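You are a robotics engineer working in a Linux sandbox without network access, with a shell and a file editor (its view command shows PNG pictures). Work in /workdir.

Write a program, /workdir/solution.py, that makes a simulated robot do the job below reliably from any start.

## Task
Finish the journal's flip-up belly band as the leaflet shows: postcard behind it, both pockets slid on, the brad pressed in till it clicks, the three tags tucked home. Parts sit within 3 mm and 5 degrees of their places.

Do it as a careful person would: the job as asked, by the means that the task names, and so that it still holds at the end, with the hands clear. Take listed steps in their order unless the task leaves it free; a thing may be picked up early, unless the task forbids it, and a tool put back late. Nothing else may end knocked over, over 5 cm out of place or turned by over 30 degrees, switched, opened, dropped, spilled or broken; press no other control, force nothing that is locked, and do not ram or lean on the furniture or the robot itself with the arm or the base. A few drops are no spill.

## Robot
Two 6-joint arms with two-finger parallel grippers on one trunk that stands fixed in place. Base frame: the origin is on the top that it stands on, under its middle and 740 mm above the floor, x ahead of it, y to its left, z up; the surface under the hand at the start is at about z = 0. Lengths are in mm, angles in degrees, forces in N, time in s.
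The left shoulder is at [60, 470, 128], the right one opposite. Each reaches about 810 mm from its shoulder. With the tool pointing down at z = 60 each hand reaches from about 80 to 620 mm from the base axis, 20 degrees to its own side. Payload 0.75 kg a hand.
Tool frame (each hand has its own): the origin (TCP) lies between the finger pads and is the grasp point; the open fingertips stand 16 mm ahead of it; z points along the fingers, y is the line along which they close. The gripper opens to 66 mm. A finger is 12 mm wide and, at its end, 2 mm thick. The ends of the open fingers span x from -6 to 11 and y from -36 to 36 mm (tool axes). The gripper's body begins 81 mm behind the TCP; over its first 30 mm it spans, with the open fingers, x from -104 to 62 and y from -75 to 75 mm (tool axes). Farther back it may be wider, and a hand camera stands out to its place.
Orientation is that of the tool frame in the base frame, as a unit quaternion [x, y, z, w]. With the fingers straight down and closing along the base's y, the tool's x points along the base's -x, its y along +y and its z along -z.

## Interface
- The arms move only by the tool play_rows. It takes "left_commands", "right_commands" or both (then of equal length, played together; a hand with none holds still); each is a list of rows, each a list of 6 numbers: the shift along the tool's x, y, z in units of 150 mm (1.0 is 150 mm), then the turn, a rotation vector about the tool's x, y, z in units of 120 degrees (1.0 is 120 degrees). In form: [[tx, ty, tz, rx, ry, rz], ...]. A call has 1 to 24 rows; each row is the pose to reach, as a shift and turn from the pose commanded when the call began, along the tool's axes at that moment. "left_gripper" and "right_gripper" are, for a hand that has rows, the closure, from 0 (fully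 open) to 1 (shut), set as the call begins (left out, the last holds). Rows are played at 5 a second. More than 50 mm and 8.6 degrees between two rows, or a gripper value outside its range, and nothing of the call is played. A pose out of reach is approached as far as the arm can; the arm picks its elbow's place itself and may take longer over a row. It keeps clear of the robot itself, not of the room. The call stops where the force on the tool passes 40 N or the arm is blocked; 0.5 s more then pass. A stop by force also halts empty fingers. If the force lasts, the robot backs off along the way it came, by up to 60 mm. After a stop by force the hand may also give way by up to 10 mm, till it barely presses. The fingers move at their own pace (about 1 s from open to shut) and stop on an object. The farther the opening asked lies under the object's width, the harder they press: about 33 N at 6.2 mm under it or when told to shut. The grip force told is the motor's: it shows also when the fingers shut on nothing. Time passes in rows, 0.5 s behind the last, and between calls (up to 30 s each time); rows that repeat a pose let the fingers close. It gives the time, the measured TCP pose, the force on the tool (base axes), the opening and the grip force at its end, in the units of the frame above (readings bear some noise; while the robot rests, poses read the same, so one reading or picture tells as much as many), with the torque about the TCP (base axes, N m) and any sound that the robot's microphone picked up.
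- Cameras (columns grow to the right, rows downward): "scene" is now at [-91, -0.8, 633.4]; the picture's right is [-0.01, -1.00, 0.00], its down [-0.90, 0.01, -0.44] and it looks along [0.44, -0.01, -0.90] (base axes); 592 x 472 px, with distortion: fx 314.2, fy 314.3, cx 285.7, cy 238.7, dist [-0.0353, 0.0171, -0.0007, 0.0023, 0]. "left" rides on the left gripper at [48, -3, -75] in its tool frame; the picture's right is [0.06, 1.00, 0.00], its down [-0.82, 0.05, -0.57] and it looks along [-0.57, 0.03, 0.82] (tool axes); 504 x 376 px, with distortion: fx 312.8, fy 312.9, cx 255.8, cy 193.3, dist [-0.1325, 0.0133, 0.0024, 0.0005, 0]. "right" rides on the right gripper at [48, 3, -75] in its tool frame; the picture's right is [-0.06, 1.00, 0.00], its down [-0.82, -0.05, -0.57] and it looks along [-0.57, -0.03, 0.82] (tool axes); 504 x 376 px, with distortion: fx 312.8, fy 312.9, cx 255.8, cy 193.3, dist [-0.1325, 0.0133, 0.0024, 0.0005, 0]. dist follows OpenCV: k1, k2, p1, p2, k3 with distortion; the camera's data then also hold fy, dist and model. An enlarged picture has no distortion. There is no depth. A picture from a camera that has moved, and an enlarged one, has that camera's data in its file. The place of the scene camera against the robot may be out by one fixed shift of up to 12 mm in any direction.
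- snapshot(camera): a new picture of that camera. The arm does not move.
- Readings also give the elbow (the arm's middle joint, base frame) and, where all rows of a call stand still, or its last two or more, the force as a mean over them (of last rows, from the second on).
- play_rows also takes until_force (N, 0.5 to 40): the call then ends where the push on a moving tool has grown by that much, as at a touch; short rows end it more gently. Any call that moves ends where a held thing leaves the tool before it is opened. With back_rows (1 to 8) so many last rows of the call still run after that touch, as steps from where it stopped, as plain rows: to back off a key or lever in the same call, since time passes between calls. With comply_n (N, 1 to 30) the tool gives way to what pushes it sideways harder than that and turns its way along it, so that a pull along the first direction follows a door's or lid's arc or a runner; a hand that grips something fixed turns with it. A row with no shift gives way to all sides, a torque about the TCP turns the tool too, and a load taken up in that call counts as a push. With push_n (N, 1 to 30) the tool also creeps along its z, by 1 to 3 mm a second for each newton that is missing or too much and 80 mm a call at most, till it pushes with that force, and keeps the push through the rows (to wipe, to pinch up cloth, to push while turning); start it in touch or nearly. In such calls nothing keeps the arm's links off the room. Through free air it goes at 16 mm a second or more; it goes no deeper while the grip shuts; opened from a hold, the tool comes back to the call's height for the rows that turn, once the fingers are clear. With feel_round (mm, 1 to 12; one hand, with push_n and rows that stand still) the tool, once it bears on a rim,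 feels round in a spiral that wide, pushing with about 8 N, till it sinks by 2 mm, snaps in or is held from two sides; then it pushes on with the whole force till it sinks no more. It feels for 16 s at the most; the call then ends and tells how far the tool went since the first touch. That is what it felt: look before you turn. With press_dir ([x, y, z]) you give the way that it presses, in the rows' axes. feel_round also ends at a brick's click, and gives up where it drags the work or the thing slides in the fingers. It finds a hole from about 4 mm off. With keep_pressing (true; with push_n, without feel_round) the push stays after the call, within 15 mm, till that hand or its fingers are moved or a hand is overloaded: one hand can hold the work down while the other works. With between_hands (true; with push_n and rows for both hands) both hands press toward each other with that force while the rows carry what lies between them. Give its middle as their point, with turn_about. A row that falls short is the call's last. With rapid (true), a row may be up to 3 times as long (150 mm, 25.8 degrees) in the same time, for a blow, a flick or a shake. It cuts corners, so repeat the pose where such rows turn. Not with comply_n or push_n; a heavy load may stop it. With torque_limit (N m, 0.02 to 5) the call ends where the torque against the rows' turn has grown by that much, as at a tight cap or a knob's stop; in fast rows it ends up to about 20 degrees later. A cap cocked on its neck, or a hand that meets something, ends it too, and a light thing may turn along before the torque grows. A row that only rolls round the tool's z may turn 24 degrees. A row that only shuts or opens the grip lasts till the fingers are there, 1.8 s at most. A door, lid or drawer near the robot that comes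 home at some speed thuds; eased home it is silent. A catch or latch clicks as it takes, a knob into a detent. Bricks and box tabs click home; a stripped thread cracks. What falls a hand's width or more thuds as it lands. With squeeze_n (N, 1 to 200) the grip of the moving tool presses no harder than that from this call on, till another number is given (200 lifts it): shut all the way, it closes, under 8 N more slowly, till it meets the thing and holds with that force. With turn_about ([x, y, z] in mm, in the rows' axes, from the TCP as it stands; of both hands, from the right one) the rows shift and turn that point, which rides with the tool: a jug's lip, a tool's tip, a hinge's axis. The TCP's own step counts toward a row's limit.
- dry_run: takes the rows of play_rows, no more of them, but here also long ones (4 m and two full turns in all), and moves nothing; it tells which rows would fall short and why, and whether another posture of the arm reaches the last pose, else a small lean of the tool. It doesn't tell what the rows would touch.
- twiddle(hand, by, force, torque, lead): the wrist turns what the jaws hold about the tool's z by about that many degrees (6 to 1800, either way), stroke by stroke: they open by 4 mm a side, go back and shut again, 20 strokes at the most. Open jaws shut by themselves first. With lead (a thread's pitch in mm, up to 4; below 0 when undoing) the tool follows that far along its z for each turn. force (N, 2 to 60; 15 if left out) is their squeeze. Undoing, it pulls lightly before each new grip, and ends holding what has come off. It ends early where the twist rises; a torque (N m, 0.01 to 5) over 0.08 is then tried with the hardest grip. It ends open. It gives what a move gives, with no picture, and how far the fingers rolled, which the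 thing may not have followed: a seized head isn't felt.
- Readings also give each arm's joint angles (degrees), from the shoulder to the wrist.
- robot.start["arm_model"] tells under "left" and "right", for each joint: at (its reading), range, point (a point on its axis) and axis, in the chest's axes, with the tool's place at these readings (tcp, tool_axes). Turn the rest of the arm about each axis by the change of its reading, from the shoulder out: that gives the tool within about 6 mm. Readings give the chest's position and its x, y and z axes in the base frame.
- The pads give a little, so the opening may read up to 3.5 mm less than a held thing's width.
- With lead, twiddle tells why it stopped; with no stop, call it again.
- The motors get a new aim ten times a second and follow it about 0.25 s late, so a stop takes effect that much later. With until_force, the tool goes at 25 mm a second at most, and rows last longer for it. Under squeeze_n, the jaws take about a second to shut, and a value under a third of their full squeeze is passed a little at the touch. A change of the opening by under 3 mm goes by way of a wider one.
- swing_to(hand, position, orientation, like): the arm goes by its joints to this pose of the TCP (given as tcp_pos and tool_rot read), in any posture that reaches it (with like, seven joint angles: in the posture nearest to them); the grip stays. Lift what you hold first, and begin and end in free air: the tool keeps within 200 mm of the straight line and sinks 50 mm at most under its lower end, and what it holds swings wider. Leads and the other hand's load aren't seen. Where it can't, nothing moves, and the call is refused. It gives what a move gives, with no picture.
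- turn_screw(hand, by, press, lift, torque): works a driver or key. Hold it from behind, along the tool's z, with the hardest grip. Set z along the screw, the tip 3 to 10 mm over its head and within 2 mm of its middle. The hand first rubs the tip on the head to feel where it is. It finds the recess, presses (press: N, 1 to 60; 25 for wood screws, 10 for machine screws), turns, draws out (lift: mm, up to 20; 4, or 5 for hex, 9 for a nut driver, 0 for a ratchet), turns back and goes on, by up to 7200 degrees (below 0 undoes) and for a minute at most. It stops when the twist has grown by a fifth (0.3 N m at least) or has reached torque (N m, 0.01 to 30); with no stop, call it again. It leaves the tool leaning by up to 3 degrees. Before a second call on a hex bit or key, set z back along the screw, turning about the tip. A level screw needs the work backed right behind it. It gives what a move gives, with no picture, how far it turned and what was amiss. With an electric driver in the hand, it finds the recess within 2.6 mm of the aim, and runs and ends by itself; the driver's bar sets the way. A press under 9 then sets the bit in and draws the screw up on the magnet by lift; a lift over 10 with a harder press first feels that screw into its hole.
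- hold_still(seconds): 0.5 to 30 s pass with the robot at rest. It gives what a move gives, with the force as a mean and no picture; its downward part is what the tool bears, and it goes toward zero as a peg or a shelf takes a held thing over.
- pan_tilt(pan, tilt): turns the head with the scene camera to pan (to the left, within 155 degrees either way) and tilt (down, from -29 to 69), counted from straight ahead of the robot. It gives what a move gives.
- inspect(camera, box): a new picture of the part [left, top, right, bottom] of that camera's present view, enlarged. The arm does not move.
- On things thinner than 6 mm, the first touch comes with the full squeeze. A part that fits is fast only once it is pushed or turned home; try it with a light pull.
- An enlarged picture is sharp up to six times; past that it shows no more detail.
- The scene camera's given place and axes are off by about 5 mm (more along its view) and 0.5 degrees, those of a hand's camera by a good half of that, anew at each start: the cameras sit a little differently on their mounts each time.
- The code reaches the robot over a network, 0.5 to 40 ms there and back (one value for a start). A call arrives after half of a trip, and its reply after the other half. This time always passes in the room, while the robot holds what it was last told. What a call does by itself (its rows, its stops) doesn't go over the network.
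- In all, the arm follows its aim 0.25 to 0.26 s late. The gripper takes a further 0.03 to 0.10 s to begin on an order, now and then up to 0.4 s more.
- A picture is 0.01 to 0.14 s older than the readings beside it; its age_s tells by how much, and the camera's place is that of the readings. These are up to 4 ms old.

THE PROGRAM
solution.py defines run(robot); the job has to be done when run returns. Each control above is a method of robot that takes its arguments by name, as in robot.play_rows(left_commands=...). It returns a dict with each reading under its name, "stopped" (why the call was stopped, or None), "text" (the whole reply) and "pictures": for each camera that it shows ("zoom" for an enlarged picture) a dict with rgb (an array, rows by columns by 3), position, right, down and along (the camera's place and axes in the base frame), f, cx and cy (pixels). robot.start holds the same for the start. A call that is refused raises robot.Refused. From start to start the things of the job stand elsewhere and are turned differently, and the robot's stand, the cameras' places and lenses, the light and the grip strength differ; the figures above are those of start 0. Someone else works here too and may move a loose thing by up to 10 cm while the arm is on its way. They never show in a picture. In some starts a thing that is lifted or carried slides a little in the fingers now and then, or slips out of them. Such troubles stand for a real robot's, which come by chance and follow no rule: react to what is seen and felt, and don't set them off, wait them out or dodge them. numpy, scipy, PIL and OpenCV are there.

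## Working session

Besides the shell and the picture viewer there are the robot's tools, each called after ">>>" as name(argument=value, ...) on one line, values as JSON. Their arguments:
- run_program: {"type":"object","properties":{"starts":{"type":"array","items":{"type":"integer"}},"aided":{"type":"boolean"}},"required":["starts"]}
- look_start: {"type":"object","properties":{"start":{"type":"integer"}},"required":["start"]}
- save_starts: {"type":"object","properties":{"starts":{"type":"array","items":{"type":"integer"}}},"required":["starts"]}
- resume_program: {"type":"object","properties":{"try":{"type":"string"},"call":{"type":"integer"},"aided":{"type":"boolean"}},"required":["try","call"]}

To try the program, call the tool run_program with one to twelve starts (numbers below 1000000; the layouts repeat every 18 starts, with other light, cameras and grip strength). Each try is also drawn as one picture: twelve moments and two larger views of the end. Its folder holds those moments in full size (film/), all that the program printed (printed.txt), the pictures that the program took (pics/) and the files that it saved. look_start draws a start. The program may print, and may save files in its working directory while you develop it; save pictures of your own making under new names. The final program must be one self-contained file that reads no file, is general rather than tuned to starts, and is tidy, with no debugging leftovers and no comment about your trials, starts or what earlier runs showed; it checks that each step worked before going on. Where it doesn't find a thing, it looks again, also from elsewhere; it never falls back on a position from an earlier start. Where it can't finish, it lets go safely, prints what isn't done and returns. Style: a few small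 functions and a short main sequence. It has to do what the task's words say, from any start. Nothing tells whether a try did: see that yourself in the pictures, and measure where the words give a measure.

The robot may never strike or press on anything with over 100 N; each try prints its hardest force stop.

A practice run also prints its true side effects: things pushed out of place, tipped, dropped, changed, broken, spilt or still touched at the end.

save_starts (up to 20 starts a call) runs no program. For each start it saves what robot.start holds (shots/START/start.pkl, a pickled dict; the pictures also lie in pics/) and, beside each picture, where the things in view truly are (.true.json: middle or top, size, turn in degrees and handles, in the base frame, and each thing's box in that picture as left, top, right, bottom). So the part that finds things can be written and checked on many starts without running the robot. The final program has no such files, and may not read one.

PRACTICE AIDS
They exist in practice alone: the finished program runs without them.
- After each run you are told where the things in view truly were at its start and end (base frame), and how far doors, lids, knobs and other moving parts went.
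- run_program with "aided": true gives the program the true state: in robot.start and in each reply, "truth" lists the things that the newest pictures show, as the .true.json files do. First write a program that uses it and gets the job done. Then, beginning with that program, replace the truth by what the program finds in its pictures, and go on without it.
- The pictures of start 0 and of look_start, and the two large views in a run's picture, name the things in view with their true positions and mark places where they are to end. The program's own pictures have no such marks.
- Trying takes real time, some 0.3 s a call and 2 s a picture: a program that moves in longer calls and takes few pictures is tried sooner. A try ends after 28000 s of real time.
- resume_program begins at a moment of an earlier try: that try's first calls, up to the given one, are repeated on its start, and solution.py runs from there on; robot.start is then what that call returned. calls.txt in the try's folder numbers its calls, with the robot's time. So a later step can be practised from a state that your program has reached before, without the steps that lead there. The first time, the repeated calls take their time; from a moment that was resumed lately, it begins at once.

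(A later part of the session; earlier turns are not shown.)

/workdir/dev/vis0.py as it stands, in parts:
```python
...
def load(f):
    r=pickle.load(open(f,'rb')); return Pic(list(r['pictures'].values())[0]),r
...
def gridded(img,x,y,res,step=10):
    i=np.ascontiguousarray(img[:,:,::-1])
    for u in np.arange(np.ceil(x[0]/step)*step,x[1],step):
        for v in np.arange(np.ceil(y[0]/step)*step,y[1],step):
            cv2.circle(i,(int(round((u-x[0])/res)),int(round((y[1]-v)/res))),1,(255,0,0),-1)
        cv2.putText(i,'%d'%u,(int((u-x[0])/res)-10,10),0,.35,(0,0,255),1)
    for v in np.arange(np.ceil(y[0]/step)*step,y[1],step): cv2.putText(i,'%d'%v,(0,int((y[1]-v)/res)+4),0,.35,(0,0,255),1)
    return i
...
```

View /workdir/pics/a.png

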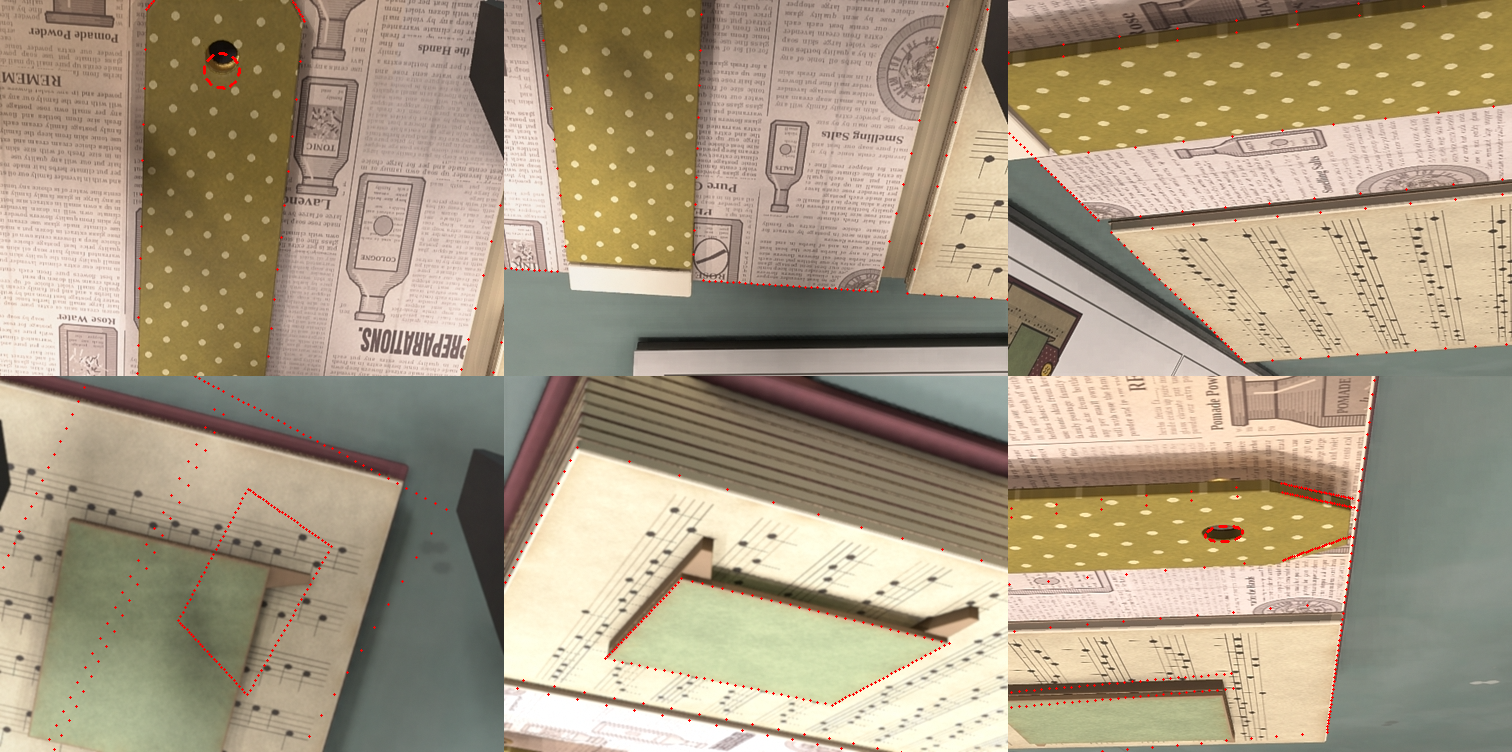

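```bash
cd /workdir; ls; ls dev runs; cat dev/kin.py dev/lib0.py; sed -n '/class JArm/,$p' dev/lib1.py
```

```text
dev
pics
runs
shots
solution.py
start0
surv
dev:
c1.py
c2.py
c3.py
e1.py
e2.py
e3.py
e4.py
e5.py
e6.py
grid.py
kin.py
lib0.py
lib1.py
map.png
mont.py
vis0.py

runs:
002_start0
003_start0
004_start0
004_start1
004_start2
004_start3
004_start4
004_start5
004_start6
004_start7
004_start8
005_start10
005_start11
005_start12
005_start13
005_start14
005_start15
005_start16
005_start17
005_start9
006_start1
007_start1
008_start1
009_start1
010_start1
import numpy as np
from scipy.spatial.transform import Rotation as Rot
def rot(v): return Rot.from_rotvec(v).as_matrix()
def pose(p=(0,0,0),R=np.eye(3)):
    T=np.eye(4); T[:3,:3]=R; T[:3,3]=p; return T
class Chain:
    def __init__(s,start,side):
        m=start['arm_model'][side]; j=[0,1,3,4,5,6]; c=np.array(start['chest position'])
        s.at=np.radians(m['at'])[j]; s.pt=np.array(m['point'])[j]+c; s.ax=np.array(m['axis'])[j]
        s.ax/=np.linalg.norm(s.ax,axis=1)[:,None]
        s.rng=np.radians(m['range'])[j]
        s.T0=pose(m['tcp']+c,Rot.from_matrix(np.array(m['tool_axes']).T).as_matrix())
    def fk(s,q,jac=False):
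        T=np.eye(4); A=[];P=[]
        for a,p,d in zip(s.ax,s.pt,q-s.at):
            A.append(T[:3,:3]@a); P.append(T[:3,:3]@p+T[:3,3])
            R=rot(a*d); T=T@pose(p-R@p,R)
        T=T@s.T0
        if not jac: return T
        return T,np.vstack([np.cross(A,T[:3,3]-P).T,np.array(A).T])
    def ik(s,T,q):
        for i in range(30):
            F,J=s.fk(q,True)
            e=np.r_[T[:3,3]-F[:3,3],Rot.from_matrix(T[:3,:3]@F[:3,:3].T).as_rotvec()]
            d=np.linalg.solve(J,e); q=q+d*min(1,.3/max(1e-9,abs(d).max()))
            if abs(d).max()<1e-7: break
        return q
import numpy as np, cv2, pickle
from scipy.spatial.transform import Rotation as Rot
DOWN=np.diag([-1.,1,-1])
def Rz(a): return Rot.from_euler('z',a,degrees=True).as_matrix()
def Ry(a): return Rot.from_euler('y',a,degrees=True).as_matrix()
def Rx(a): return Rot.from_euler('x',a,degrees=True).as_matrix()
class Arm:
    def __init__(s,robot,side):
        s.robot,s.side=robot,side
        s.read(robot.start); s.p,s.R=s.mp.copy(),s.mR.copy()
    def read(s,r):
        s.last=r
        s.mp=np.array(r[s.side+'_tcp_pos']); s.mR=Rot.from_quat(r[s.side+'_tool_rot']).as_matrix()
        s.F=np.array(r[s.side+'_ft_force']); s.w=r[s.side+'_grip_width']
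    def go(s,p,R=None,step=35,grip=None,hold=0,**kw):
        p=np.array(p,float); R=s.R if R is None else R
        while True:
            d=s.R.T@(p-s.p); w=Rot.from_matrix(s.R.T@R).as_rotvec(degrees=True)
            n=int(max(1,np.ceil(np.linalg.norm(d)/step),np.ceil(np.linalg.norm(w)/7)))
            m=min(n,24-hold)
            rows=[list(d*i/n/150)+list(w*i/n/120) for i in range(1,m+1)]
            rows+=[rows[-1]]*hold
            a={s.side+'_commands':rows}
            if grip is not None: a[s.side+'_gripper']=grip
            r=s.robot.play_rows(**a,**kw); s.read(r)
            if r['stopped']:
                print('STOP',r['stopped']); s.p,s.R=s.mp.copy(),s.mR.copy(); return r
            s.p=s.p+s.R@d*m/n; s.R=s.R@Rot.from_rotvec(w*m/n,degrees=True).as_matrix()
            if m==n: return r
def proj(p,P):
    d=np.array(P)-p['position']
    return np.array([p['cx']+p['f']*d@p['right']/(d@p['along']),p['cy']+p['f']*d@p['down']/(d@p['along'])])
def keep(n,r):
    p=list(r['pictures'].values())[0]
    cv2.imwrite(n+'.png',p['rgb'][:,:,::-1]); pickle.dump(r,open(n+'.pkl','wb')); return p
def zoom(robot,cam,n,c,w):
    W,H=(592,472) if cam=='scene' else (504,376)
    h=w*H/W
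    c=np.clip(c,[w,h],[W-w,H-h])
    return keep(n,robot.inspect(camera=cam,box=[float(c[0]-w),float(c[1]-h),float(c[0]+w),float(c[1]+h)]))
def truth(r): return {t['name']:t for t in r['truth']}
def view_pose(tgt,yaw,pitch,dist):
    Rt=Rz(yaw)@Ry(-pitch)@DOWN
    along=Rt@np.array([-.57,0,.82])
    return np.array(tgt)-along*dist-Rt@np.array([48,3,-75]),Rt
class JArm:
    def __init__(s,robot,side):
        s.robot,s.side=robot,side; s.C=Chain(robot.start,side)
        s.read(robot.start); s.qc=s.q.copy()
    def read(s,r):
        s.last=r
        s.T=pose(r[s.side+'_tcp_pos'],Rot.from_quat(r[s.side+'_tool_rot']).as_matrix())
        s.qr=np.radians(r[s.side+'_joint angles'])[[0,1,3,4,5,6]]
        s.q=s.C.ik(s.T,s.qr)
        s.F=np.array(r[s.side+'_ft_force']); s.w=r[s.side+'_grip_width']
    def play(s,qs,grip=None,**kw):
        for k in range(0,len(qs),24):
            B=inv(s.C.fk(s.qc)); rows=[]
            for q in qs[k:k+24]:
                D=B@s.C.fk(q); rows.append(list(D[:3,3]/150)+list(np.degrees(rv(D[:3,:3]))/120))
            a={s.side+'_commands':rows}
            if grip is not None: a[s.side+'_gripper']=grip
            r=s.robot.play_rows(**a,**kw); s.read(r)
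            head=r['text'].split('time:')[0].strip()
            if head: print('NOTE',head)
            if 'commanded pose' in r['text']: s.qc=s.q.copy(); return r
            s.qc=q
        return r
    def go(s,T,step=35,hold=0,**kw):
        T0=s.C.fk(s.qc); d=T[:3,3]-T0[:3,3]; w=rv(T[:3,:3]@T0[:3,:3].T)
        n=int(max(1,np.ceil(np.linalg.norm(d)/step),np.ceil(np.degrees(np.linalg.norm(w))/7)))
        qs=[];q=s.qc
        for i in range(1,n+1):
            q=s.C.ik(pose(T0[:3,3]+d*i/n,rot(w*i/n)@T0[:3,:3]),q); qs.append(q)
        return s.play(qs+[q]*hold,**kw)
```

```bash
cd /workdir; cat dev/vis0.py; cat dev/mont.py dev/grid.py; cat dev/e6.py
```

```text
import numpy as np, cv2, pickle
from scipy.spatial.transform import Rotation as Rot
from kin import *
inv=np.linalg.inv
np.set_printoptions(precision=2,suppress=True,linewidth=200)
def Rz(a): return Rot.from_euler('z',a,degrees=True).as_matrix()
class Pic:
    def __init__(s,p):
        s.rgb=p['rgb']; s.f,s.c=p['f'],np.array([p['cx'],p['cy']])
        s.T=pose(p['position'],Rot.from_matrix(np.array([p['right'],p['down'],p['along']]).T).as_matrix())
    def px(s,P):
        d=(np.asarray(P)-s.T[:3,3])@s.T[:3,:3]
        return s.c+s.f*d[...,:2]/d[...,2:]
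    def plan(s,T,x,y,res):
        X,Y=np.meshgrid(np.arange(x[0],x[1],res),np.arange(y[1],y[0],-res))
        uv=s.px(np.stack([X,Y,0*X],-1)@T[:3,:3].T+T[:3,3]).astype(np.float32)
        return cv2.remap(s.rgb,uv[...,0],uv[...,1],cv2.INTER_CUBIC)
def load(f):
    r=pickle.load(open(f,'rb')); return Pic(list(r['pictures'].values())[0]),r
def app(T,P): return np.asarray(P)@T[:3,:3].T+T[:3,3]
def gridded(img,x,y,res,step=10):
    i=np.ascontiguousarray(img[:,:,::-1])
    for u in np.arange(np.ceil(x[0]/step)*step,x[1],step):
        for v in np.arange(np.ceil(y[0]/step)*step,y[1],step):
            cv2.circle(i,(int(round((u-x[0])/res)),int(round((y[1]-v)/res))),1,(255,0,0),-1)
        cv2.putText(i,'%d'%u,(int((u-x[0])/res)-10,10),0,.35,(0,0,255),1)
    for v in np.arange(np.ceil(y[0]/step)*step,y[1],step): cv2.putText(i,'%d'%v,(0,int((y[1]-v)/res)+4),0,.35,(0,0,255),1)
    return i
from scipy.optimize import least_squares
def P6(x): return pose(x[:3],rot(x[3:6]))
def pnp(pic,obj,uv):
    K=np.array([[pic.f,0,pic.c[0]],[0,pic.f,pic.c[1]],[0,0,1]])
    ok,r,t=cv2.solvePnP(np.array(obj,float),np.array(uv,float),K,None,flags=cv2.SOLVEPNP_SQPNP)
    return pic.T@pose(t.ravel(),rot(r.ravel()))
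def pieces(segs,n):
    segs=np.array(segs,float); t=np.linspace(.06,.94,n+1)
    P=segs[:,:1]+t[None,:,None]*(segs[:,1:]-segs[:,:1])
    return P[:,:-1].reshape(-1,3),P[:,1:].reshape(-1,3)
def measure(pic,A,B,r):
    a,b=pic.px(A),pic.px(B); t=b-a; n=np.c_[-t[:,1],t[:,0]]/np.linalg.norm(t,axis=1)[:,None]
    k=np.arange(-r-1,r+1.01,.25); s=np.linspace(0,1,15)
    uv=(a[:,None,None]+s[None,:,None,None]*t[:,None,None]+k[None,None,:,None]*n[:,None,None]).astype(np.float32)
    I=cv2.remap(pic.rgb.astype(np.float32),uv[...,0].reshape(-1,len(k)),uv[...,1].reshape(-1,len(k)),cv2.INTER_CUBIC,borderValue=(np.nan,)*3).reshape(len(a),15,len(k),3)
    I=np.median(I,1); g=np.linalg.norm(I[:,6:]-I[:,:-6],axis=2); k=k[3:-3]
    ok=np.isfinite(g).all(1); g=np.nan_to_num(g)
    i=np.clip(g.argmax(1),1,len(k)-2); j=np.arange(len(a))
    d=k[i]+.25*np.clip(.5*(g[j,i-1]-g[j,i+1])/(g[j,i-1]-2*g[j,i]+g[j,i+1]-1e-6),-1,1)
    ok&=g[j,i]>10
    return n,((a+b)/2*n).sum(1)+d,ok
def calib(views,model,par,free,radii=(6,3,2,1.5),npc=6,out=None):
    # views: list of [pic,T,edge names]
    for r in radii:
        ms=[]
        for p,T,names in views:
            m=model(par); A,B=pieces([m[k] for k in names],npc); ms.append(measure(p,app(T,A),app(T,B),r))
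        def res(x,flat=True):
            q=dict(par); q.update(zip(free,x)); m=model(q); o=[]
            for i,((p,T,names),(n,c,ok)) in enumerate(zip(views,ms)):
                A,B=pieces([m[k] for k in names],npc)
                o.append(((p.px(app(T@P6(x[len(free)+6*i:]),(A+B)/2))*n).sum(1)-c)*ok)
            return np.concatenate(o+[(x[:len(free)]-[par[k] for k in free])*.05]) if flat else o
        x=least_squares(res,np.r_[[par[k] for k in free],np.zeros(6*len(views))],loss='soft_l1',f_scale=.3,x_scale='jac').x
        o=res(x,False); par.update(zip(free,x))
        for i,v in enumerate(views): v[1]=v[1]@P6(x[len(free)+6*i:])
    print({k:round(float(par[k]),2) for k in free})
    for v,e in zip(views,o): print(' '.join(f'{k}:{np.median(z):.1f}' for k,z in zip(v[2],e.reshape(-1,npc))))
    if out:
        ims=[]
        for p,T,names in views:
            i=cv2.resize(p.rgb[:,:,::-1],None,fx=1.8,fy=1.8,interpolation=cv2.INTER_CUBIC); m=model(par)
            for k in names:
                for u in p.px(app(T,np.linspace(*np.array(m[k],float),12))): cv2.circle(i,tuple(np.round((u+.5)*1.8-.5).astype(int).tolist()),1,(0,0,255),-1)
            ims.append(i[:676,:907])
        while len(ims)%2: ims.append(ims[0]*0)
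        cv2.imwrite(f'../pics/{out}.png',np.vstack([np.hstack(ims[i:i+2]) for i in range(0,len(ims),2)]))
def calib2(pics,Ts,model,par,free,radii,out=None,plen=5,show=None):
    # pics: list of (pic,index into Ts, names or None); radii in mm; all edges used, in view and off the fingers
    def pcs(m,names,cnt=None):
        A=[];B=[];N=[];C=[]
        for j,k in enumerate(names):
            s=np.array(m[k],float); n=cnt[j] if cnt else max(1,int(np.linalg.norm(s[1]-s[0])/plen)); a,b=pieces([s],n); A.append(a);B.append(b);N+=[k]*n;C.append(n)
        return np.vstack(A),np.vstack(B),np.array(N),C
    for r in radii:
        ms=[]
        for p,i,names in pics:
            A,B,N,C=pcs(model(par),names); a=app(Ts[i],A); b=app(Ts[i],B)
            dist=np.median(np.linalg.norm(a-p.T[:3,3],axis=1))
            n,c,ok=measure(p,a,b,max(1.5,r*p.f/dist))
            dark=cv2.dilate(cv2.erode((p.rgb.max(2)<62).astype(np.uint8),np.ones((9,9))),np.ones((19,19)))
            for e in (a,b):
                u=p.px(e).round().astype(int); ins=(u>=0).all(1)&(u<p.rgb.shape[1::-1]).all(1)&((e-p.T[:3,3])@p.T[:3,2]>0); ok&=ins
                ok[ins]&=dark[u[ins,1],u[ins,0]]==0
            ms.append((n,np.nan_to_num(c),ok,C,N))
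        def res(x,flat=True):
            q=dict(par); q.update(zip(free,x)); m=model(q); o=[]
            for (p,i,names),(n,c,ok,C,N) in zip(pics,ms):
                A,B,_,_=pcs(m,names,C)
                o.append(((p.px(app(Ts[i]@P6(x[len(free)+6*i:]),(A+B)/2))*n).sum(1)-c)[ok])
            return np.concatenate(o+[(x[:len(free)]-[par[k] for k in free])*.1]) if flat else o
        x=least_squares(res,np.r_[[par[k] for k in free],np.zeros(6*len(Ts))],loss='cauchy',f_scale=max(.4,r),x_scale='jac',max_nfev=25).x
        o=res(x,False); par.update(zip(free,x))
        for i in range(len(Ts)): Ts[i]=Ts[i]@P6(x[len(free)+6*i:])
    print({k:round(float(par[k]),2) for k in free})
    for (p,i,names),e,mm in zip(pics,o,ms):
        N=mm[4][mm[2]]; print(i,' '.join(f'{k}:{np.median(e[N==k]):.1f}' for k in names if (N==k).any()))
    if out:
        ims=[]
        for j,(p,i,names) in enumerate(pics):
            if show and j not in show: continue
            im=np.ascontiguousarray(p.rgb[:,:,::-1]); m=model(par)
            for k in names:
                for u in p.px(app(Ts[i],np.linspace(*np.array(m[k],float),30))): cv2.circle(im,tuple(np.clip(np.round(u),-9999,9999).astype(int).tolist()),1,(0,0,255),-1)
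            ims.append(cv2.resize(im,(504,376)))
        while len(ims)%3: ims.append(ims[0]*0)
        cv2.imwrite(f'../pics/{out}.png',np.vstack([np.hstack(ims[i:i+3]) for i in range(0,len(ims),3)]))
import sys,cv2,numpy as np
# mont.py out cols scale files...
out,cols,sc=sys.argv[1],int(sys.argv[2]),float(sys.argv[3])
ims=[cv2.imread(f) for f in sys.argv[4:]]
names=sys.argv[4:]
H=max(i.shape[0] for i in ims);W=max(i.shape[1] for i in ims)
rows=(len(ims)+cols-1)//cols
H=int(H*sc);W=int(W*sc)
M=np.zeros((rows*H,cols*W,3),np.uint8)
for k,i in enumerate(ims):
    i=cv2.resize(i,(int(i.shape[1]*sc),int(i.shape[0]*sc)),interpolation=cv2.INTER_CUBIC if sc>1 else cv2.INTER_AREA)
    cv2.putText(i,names[k].split('/')[-1][:-4],(3,14),0,0.5,(0,255,255),1)
    M[k//cols*H:k//cols*H+i.shape[0],k%cols*W:k%cols*W+i.shape[1]]=i
cv2.imwrite('/workdir/pics/'+out+'.png',M)
import sys,cv2,numpy as np
# grid.py out file x0 y0 x1 y1 scale [file ...]
a=sys.argv[2:]; outs=[]
for k in range(0,len(a),6):
    f=a[k]; x0,y0,x1,y1,s=map(int,a[k+1:k+6])
    i=cv2.imread(f)[y0:y1,x0:x1]; i=cv2.resize(i,None,fx=s,fy=s,interpolation=cv2.INTER_CUBIC)
    st=20 if s<6 else 10
    for x in range((x0+st-1)//st*st,x1,st):
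        X=int((x-x0+.5)*s); cv2.line(i,(X,0),(X,6),(0,255,255),1); cv2.putText(i,str(x),(X-10,18),0,.4,(0,255,255),1)
    for y in range((y0+st-1)//st*st,y1,st):
        Y=int((y-y0+.5)*s); cv2.line(i,(0,Y),(6,Y),(0,255,255),1); cv2.putText(i,str(y),(8,Y+4),0,.4,(0,255,255),1)
    outs.append(i)
W=max(i.shape[1] for i in outs)
cv2.imwrite('/workdir/pics/'+sys.argv[1]+'.png',np.vstack([np.pad(i,((0,2),(0,W-i.shape[1]),(0,0))) for i in outs]))
def run(robot):
    np.set_printoptions(precision=2,suppress=True,linewidth=200)
    L,R=JArm(robot,'left'),JArm(robot,'right')
    L.go(pose(L.T[:3,3]*[1,1,0]+[0,0,280],DOWN)); L.go(pose([200,420,280],DOWN))
    robot.pan_tilt(pan=0,tilt=58)
    def visit(A,n,tgt,yaw,pitch,dist,ws,zmin=62):
        pos,Rt=view_pose(tgt,yaw,pitch,dist); pos[2]=max(pos[2],zmin)
        A.go(pose(A.T[:3,3]*[1,1,0]+[0,0,130],A.T[:3,:3])); A.go(pose(pos*[1,1,0]+[0,0,130],Rt)); A.go(pose(pos,Rt),hold=6)
        p=keep(n,robot.inspect(camera=A.side,box=[0,0,504,376]))
        for i,w in enumerate(ws): zoom(robot,A.side,f'{n}z{i}',proj(p,tgt),w)
    visit(R,'pa',[222,-145,22],0,35,170,[80],52)
    visit(R,'pb',[250,-165,22],80,35,170,[80],52)
    visit(R,'pt',[250,-145,25],0,-20,130,[110])
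    visit(R,'kt',[344,-250,17],0,-20,150,[110])
    visit(R,'ks',[344,-250,17],0,35,170,[90],52)
    visit(R,'ct',[168,-175,17],0,-20,190,[120])
    R.go(pose([250,-250,200],DOWN))
    piv=np.array([349,4,28])
    def arc(a,r=170): return pose(piv+[-r*np.cos(np.radians(a)),0,r*np.sin(np.radians(a))+16],DOWN)
    L.go(pose([400,100,200],DOWN),grip=1); L.go(pose([410,4,200],DOWN))
    def band(n):
        r=robot.snapshot(camera='scene'); b=truth(r).get('belly band'); print(n,b['now'],b['centre'],L.T[:3,3],L.F)
    prev=105
    for a in [80,60,40,20,10]:
        for b in np.arange(prev,a-1,-5): L.go(arc(b))
        band(a)
        L.go(arc(a+15),hold=8); band('back'); prev=a+10
    L.go(arc(10)); L.go(arc(4)); band(4); L.go(arc(25),grip=0); band('end')
    L.go(pose([200,200,150],DOWN))
    visit(L,'gt',[180,140,28],0,-20,150,[110])
    visit(L,'ga',[185,160,26],-80,30,160,[80],50)
    L.go(pose([200,200,150],DOWN)); L.go(pose([200,420,200],DOWN))
    visit(R,'ta',[155,7,28],80,35,170,[70],52)
    visit(R,'ha',[335,4,28],70,35,170,[70],52)
    visit(R,'tt',[170,7,28],0,-15,150,[100])
    visit(R,'ht',[320,4,28],0,0,150,[100])
    R.go(pose([250,-100,200],DOWN)); R.go(pose([250,-350,200],DOWN))
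    p=keep('s',robot.snapshot(camera='scene'))
    for i,c in enumerate([[190,5,24],[300,5,24],[190,125,24],[300,125,24]]): zoom(robot,'scene',f's{i}',proj(p,c),49)
```

View /workdir/start0/pics/000_scene.png

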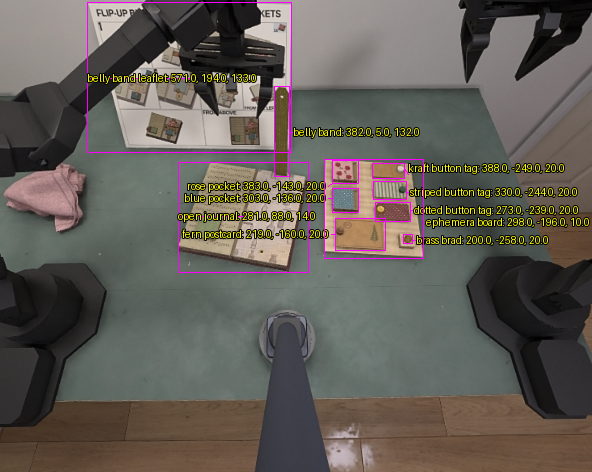

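```bash
cd /workdir; ls runs/003_start0 runs/010_start1 | head -150; python dev/mont.py a 2 1.6 surv/leaf0.png runs/003_start0/l0z.png
```

```text
runs/003_start0:
brad.pkl
brad.png
bradz.pkl
bradz.png
calls.txt
card.pkl
card.png
cardz.pkl
cardz.png
film
film.png
l0.pkl
l0.png
l0z.pkl
l0z.png
l1.pkl
l1.png
pics
pock_a.pkl
pock_a.png
pock_az.pkl
pock_az.png
pock_b.pkl
pock_b.png
pock_bz.pkl
pock_bz.png
pock_top.pkl
pock_top.png
pock_topz.pkl
pock_topz.png
printed.txt
solution.py
tag.pkl
tag.png
tagz.pkl
tagz.png

runs/010_start1:
calls.txt
ct.pkl
ct.png
ctz0.pkl
ctz0.png
film
film.png
ga.pkl
ga.png
gaz0.pkl
gaz0.png
gt.pkl
gt.png
gtz0.pkl
gtz0.png
ha.pkl
ha.png
haz0.pkl
haz0.png
ht.pkl
ht.png
htz0.pkl
htz0.png
ks.pkl
ks.png
ksz0.pkl
ksz0.png
kt.pkl
kt.png
ktz0.pkl
ktz0.png
pa.pkl
pa.png
paz0.pkl
paz0.png
pb.pkl
pb.png
pbz0.pkl
pbz0.png
pics
printed.txt
pt.pkl
pt.png
ptz0.pkl
ptz0.png
s.pkl
s.png
s0.pkl
s0.png
s1.pkl
s1.png
s2.pkl
s2.png
s3.pkl
s3.png
solution.py
ta.pkl
ta.png
taz0.pkl
taz0.png
tt.pkl
tt.png
ttz0.pkl
ttz0.png
```

View /workdir/pics/a.png

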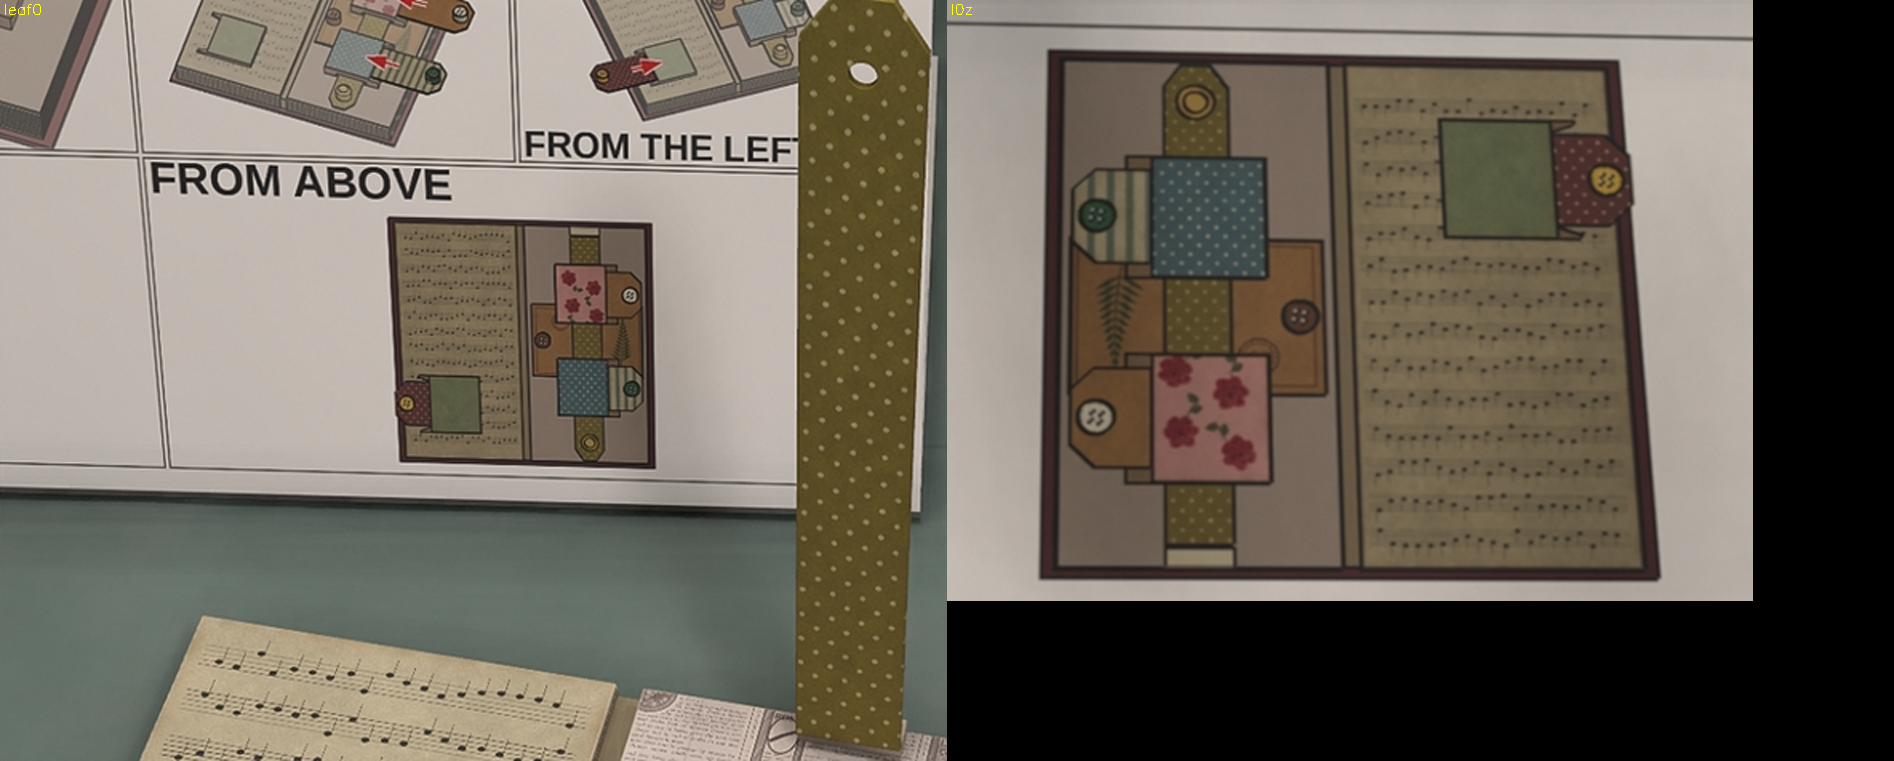

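```bash
cd /workdir/dev; cat > m1.py <<'E'
from vis0 import *
im=cv2.imread('../runs/003_start0/l0z.png')
# outer corners (approx) in l0z px: (u,v)
c=(np.array([[1049,50],[1619,61],[1660,580],[1040,578]])-[947,0])/1.6
uv=np.array([[122,-118],[-122,-118],[-122,118],[122,118]],float)
uv=uv+np.sign(uv)*.6
res=.25
dst=np.c_[(uv[:,0]+135)/res,(125-uv[:,1])/res]
H=cv2.getPerspectiveTransform(c.astype(np.float32)-.2,dst.astype(np.float32))
o=cv2.warpPerspective(im,H,(int(270/res),int(250/res)),flags=cv2.INTER_CUBIC)
o=cv2.convertScaleAbs(o,alpha=1.6)
cv2.imwrite('leafmap.png',o)
cv2.imwrite('../pics/a.png',gridded(o[:,:,::-1],(-135,135),(-125,125),res))
E
python m1.py
```

```text
(no output)
```

View /workdir/pics/a.png

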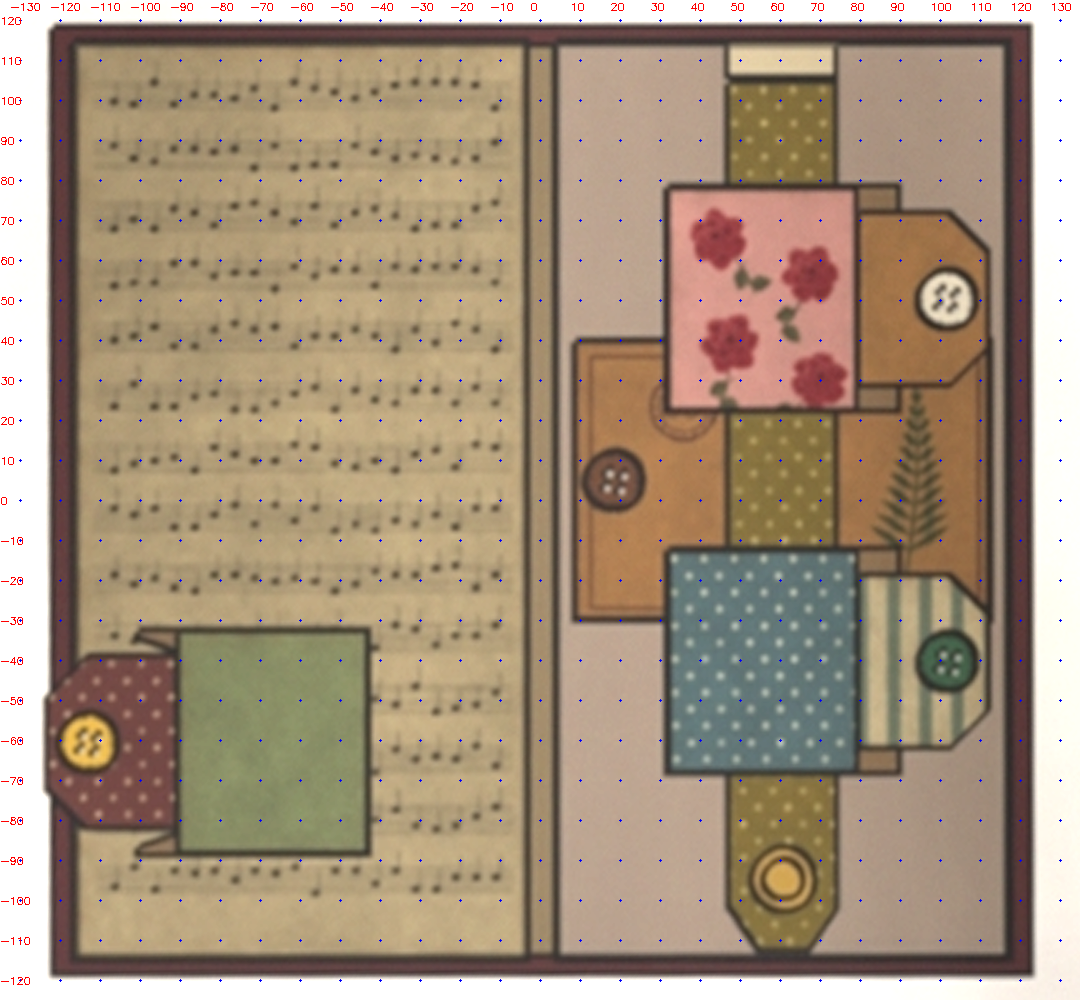

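```bash
cd /workdir; r=runs/010_start1; python dev/mont.py a 4 1.0 $r/pt.png $r/ptz0.png $r/paz0.png $r/pbz0.png $r/ktz0.png $r/ksz0.png $r/ctz0.png runs/003_start0/bradz.png $r/tt.png $r/taz0.png $r/gtz0.png $r/gaz0.png; python -c "
import json
for t in json.load(open('shots/1/pics/000_scene.true.json')): print(t)" 2>&1 | cut -c1-400
```

```text
time_s
things
```

View /workdir/pics/a.png

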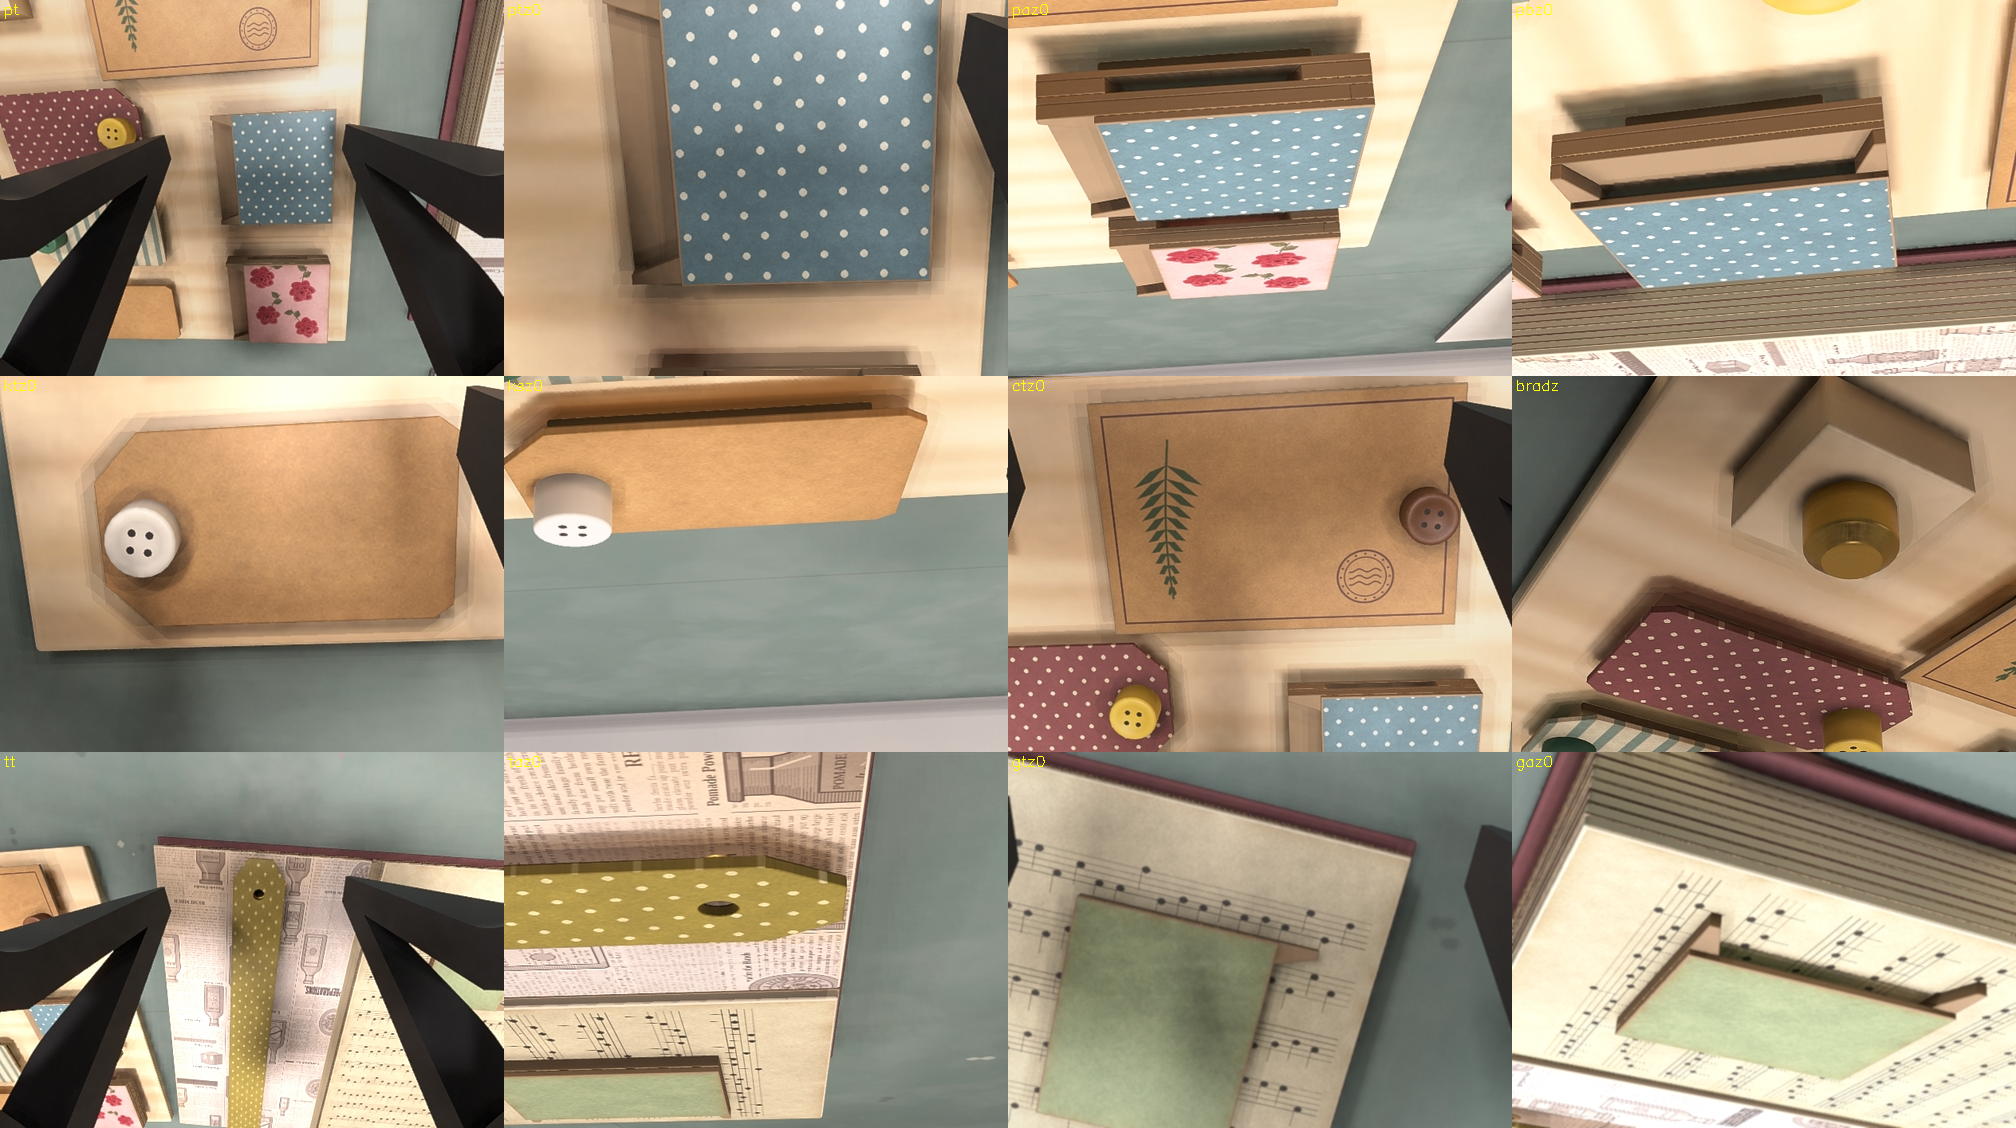

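```bash
cd /workdir; python -c "
import json
for t in json.load(open('shots/1/pics/000_scene.true.json'))['things']: print(t)" 2>&1 | cut -c1-420; python dev/mont.py a 6 0.56 $(for i in $(seq 0 17); do echo surv/board$i.png; done) $(for i in 0 2 5 8 11 15; do echo surv/jour$i.png; done)
```

```text
{'name': 'open journal', 'centre': [245.0, 65.0, 14.0], 'size': [244.0, 236.0, 28.0], 'yaw': -91.0, 'tilt': 0, 'foot_top_z': [0.0, 28.0], 'box': [238, 169, 330, 252]}
{'name': 'fern postcard', 'centre': [168.0, -175.0, 20.0], 'size': [104.0, 70.0, 11.0], 'yaw': -90.0, 'tilt': 0, 'foot_top_z': [15.0, 26.0], 'box': [345, 229, 383, 259]}
{'name': 'rose pocket', 'centre': [330.0, -145.0, 20.0], 'size': [58.0, 56.0, 10.0], 'yaw': -90.0, 'tilt': 0, 'foot_top_z': [15.0, 25.0], 'box': [348, 184, 368, 204]}
{'name': 'blue pocket', 'centre': [250.0, -145.0, 20.0], 'size': [58.0, 56.0, 10.0], 'yaw': -90.0, 'tilt': 0, 'foot_top_z': [15.0, 25.0], 'box': [345, 206, 367, 227]}
{'name': 'kraft button tag', 'centre': [344.0, -250.0, 20.0], 'size': [76.0, 43.0, 11.0], 'yaw': -90.0, 'tilt': 0, 'foot_top_z': [15.0, 26.0], 'box': [378, 189, 404, 204]}
{'name': 'striped button tag', 'centre': [286.0, -250.0, 20.0], 'size': [76.0, 43.0, 11.0], 'yaw': -90.0, 'tilt': 0, 'foot_top_z': [15.0, 26.0], 'box': [378, 204, 404, 220]}
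{'name': 'dotted button tag', 'centre': [228.0, -250.0, 20.0], 'size': [76.0, 43.0, 11.0], 'yaw': -90.0, 'tilt': 0, 'foot_top_z': [15.0, 26.0], 'box': [378, 221, 404, 238]}
{'name': 'brass brad', 'centre': [157.0, -275.0, 20.0], 'size': [16.0, 16.0, 21.0], 'yaw': -90.0, 'tilt': 0, 'foot_top_z': [10.0, 31.0], 'box': [398, 249, 404, 255]}
{'name': 'belly band', 'centre': [361.0, 4.0, 132.0], 'moves': 'turns', 'axis': [0.01, 1.0, 0.0], 'pivot': [349.0, 4.0, 28.0], 'now': 97.0, 'shut_open': [0.0, 150.0], 'box': [307, 118, 328, 181]}
{'name': 'belly band leaflet', 'centre': [507.0, 172.0, 133.0], 'size': [420.0, 193.0, 265.0], 'yaw': -91.0, 'tilt': 0, 'foot_top_z': [0.0, 265.0], 'box': [191, 37, 350, 172]}
{'name': 'ephemera board', 'centre': [250.0, -205.0, 10.0], 'size': [210.0, 250.0, 20.0], 'yaw': -90.0, 'tilt': 0, 'foot_top_z': [0.0, 20.0], 'box': [336, 182, 411, 268]}
```

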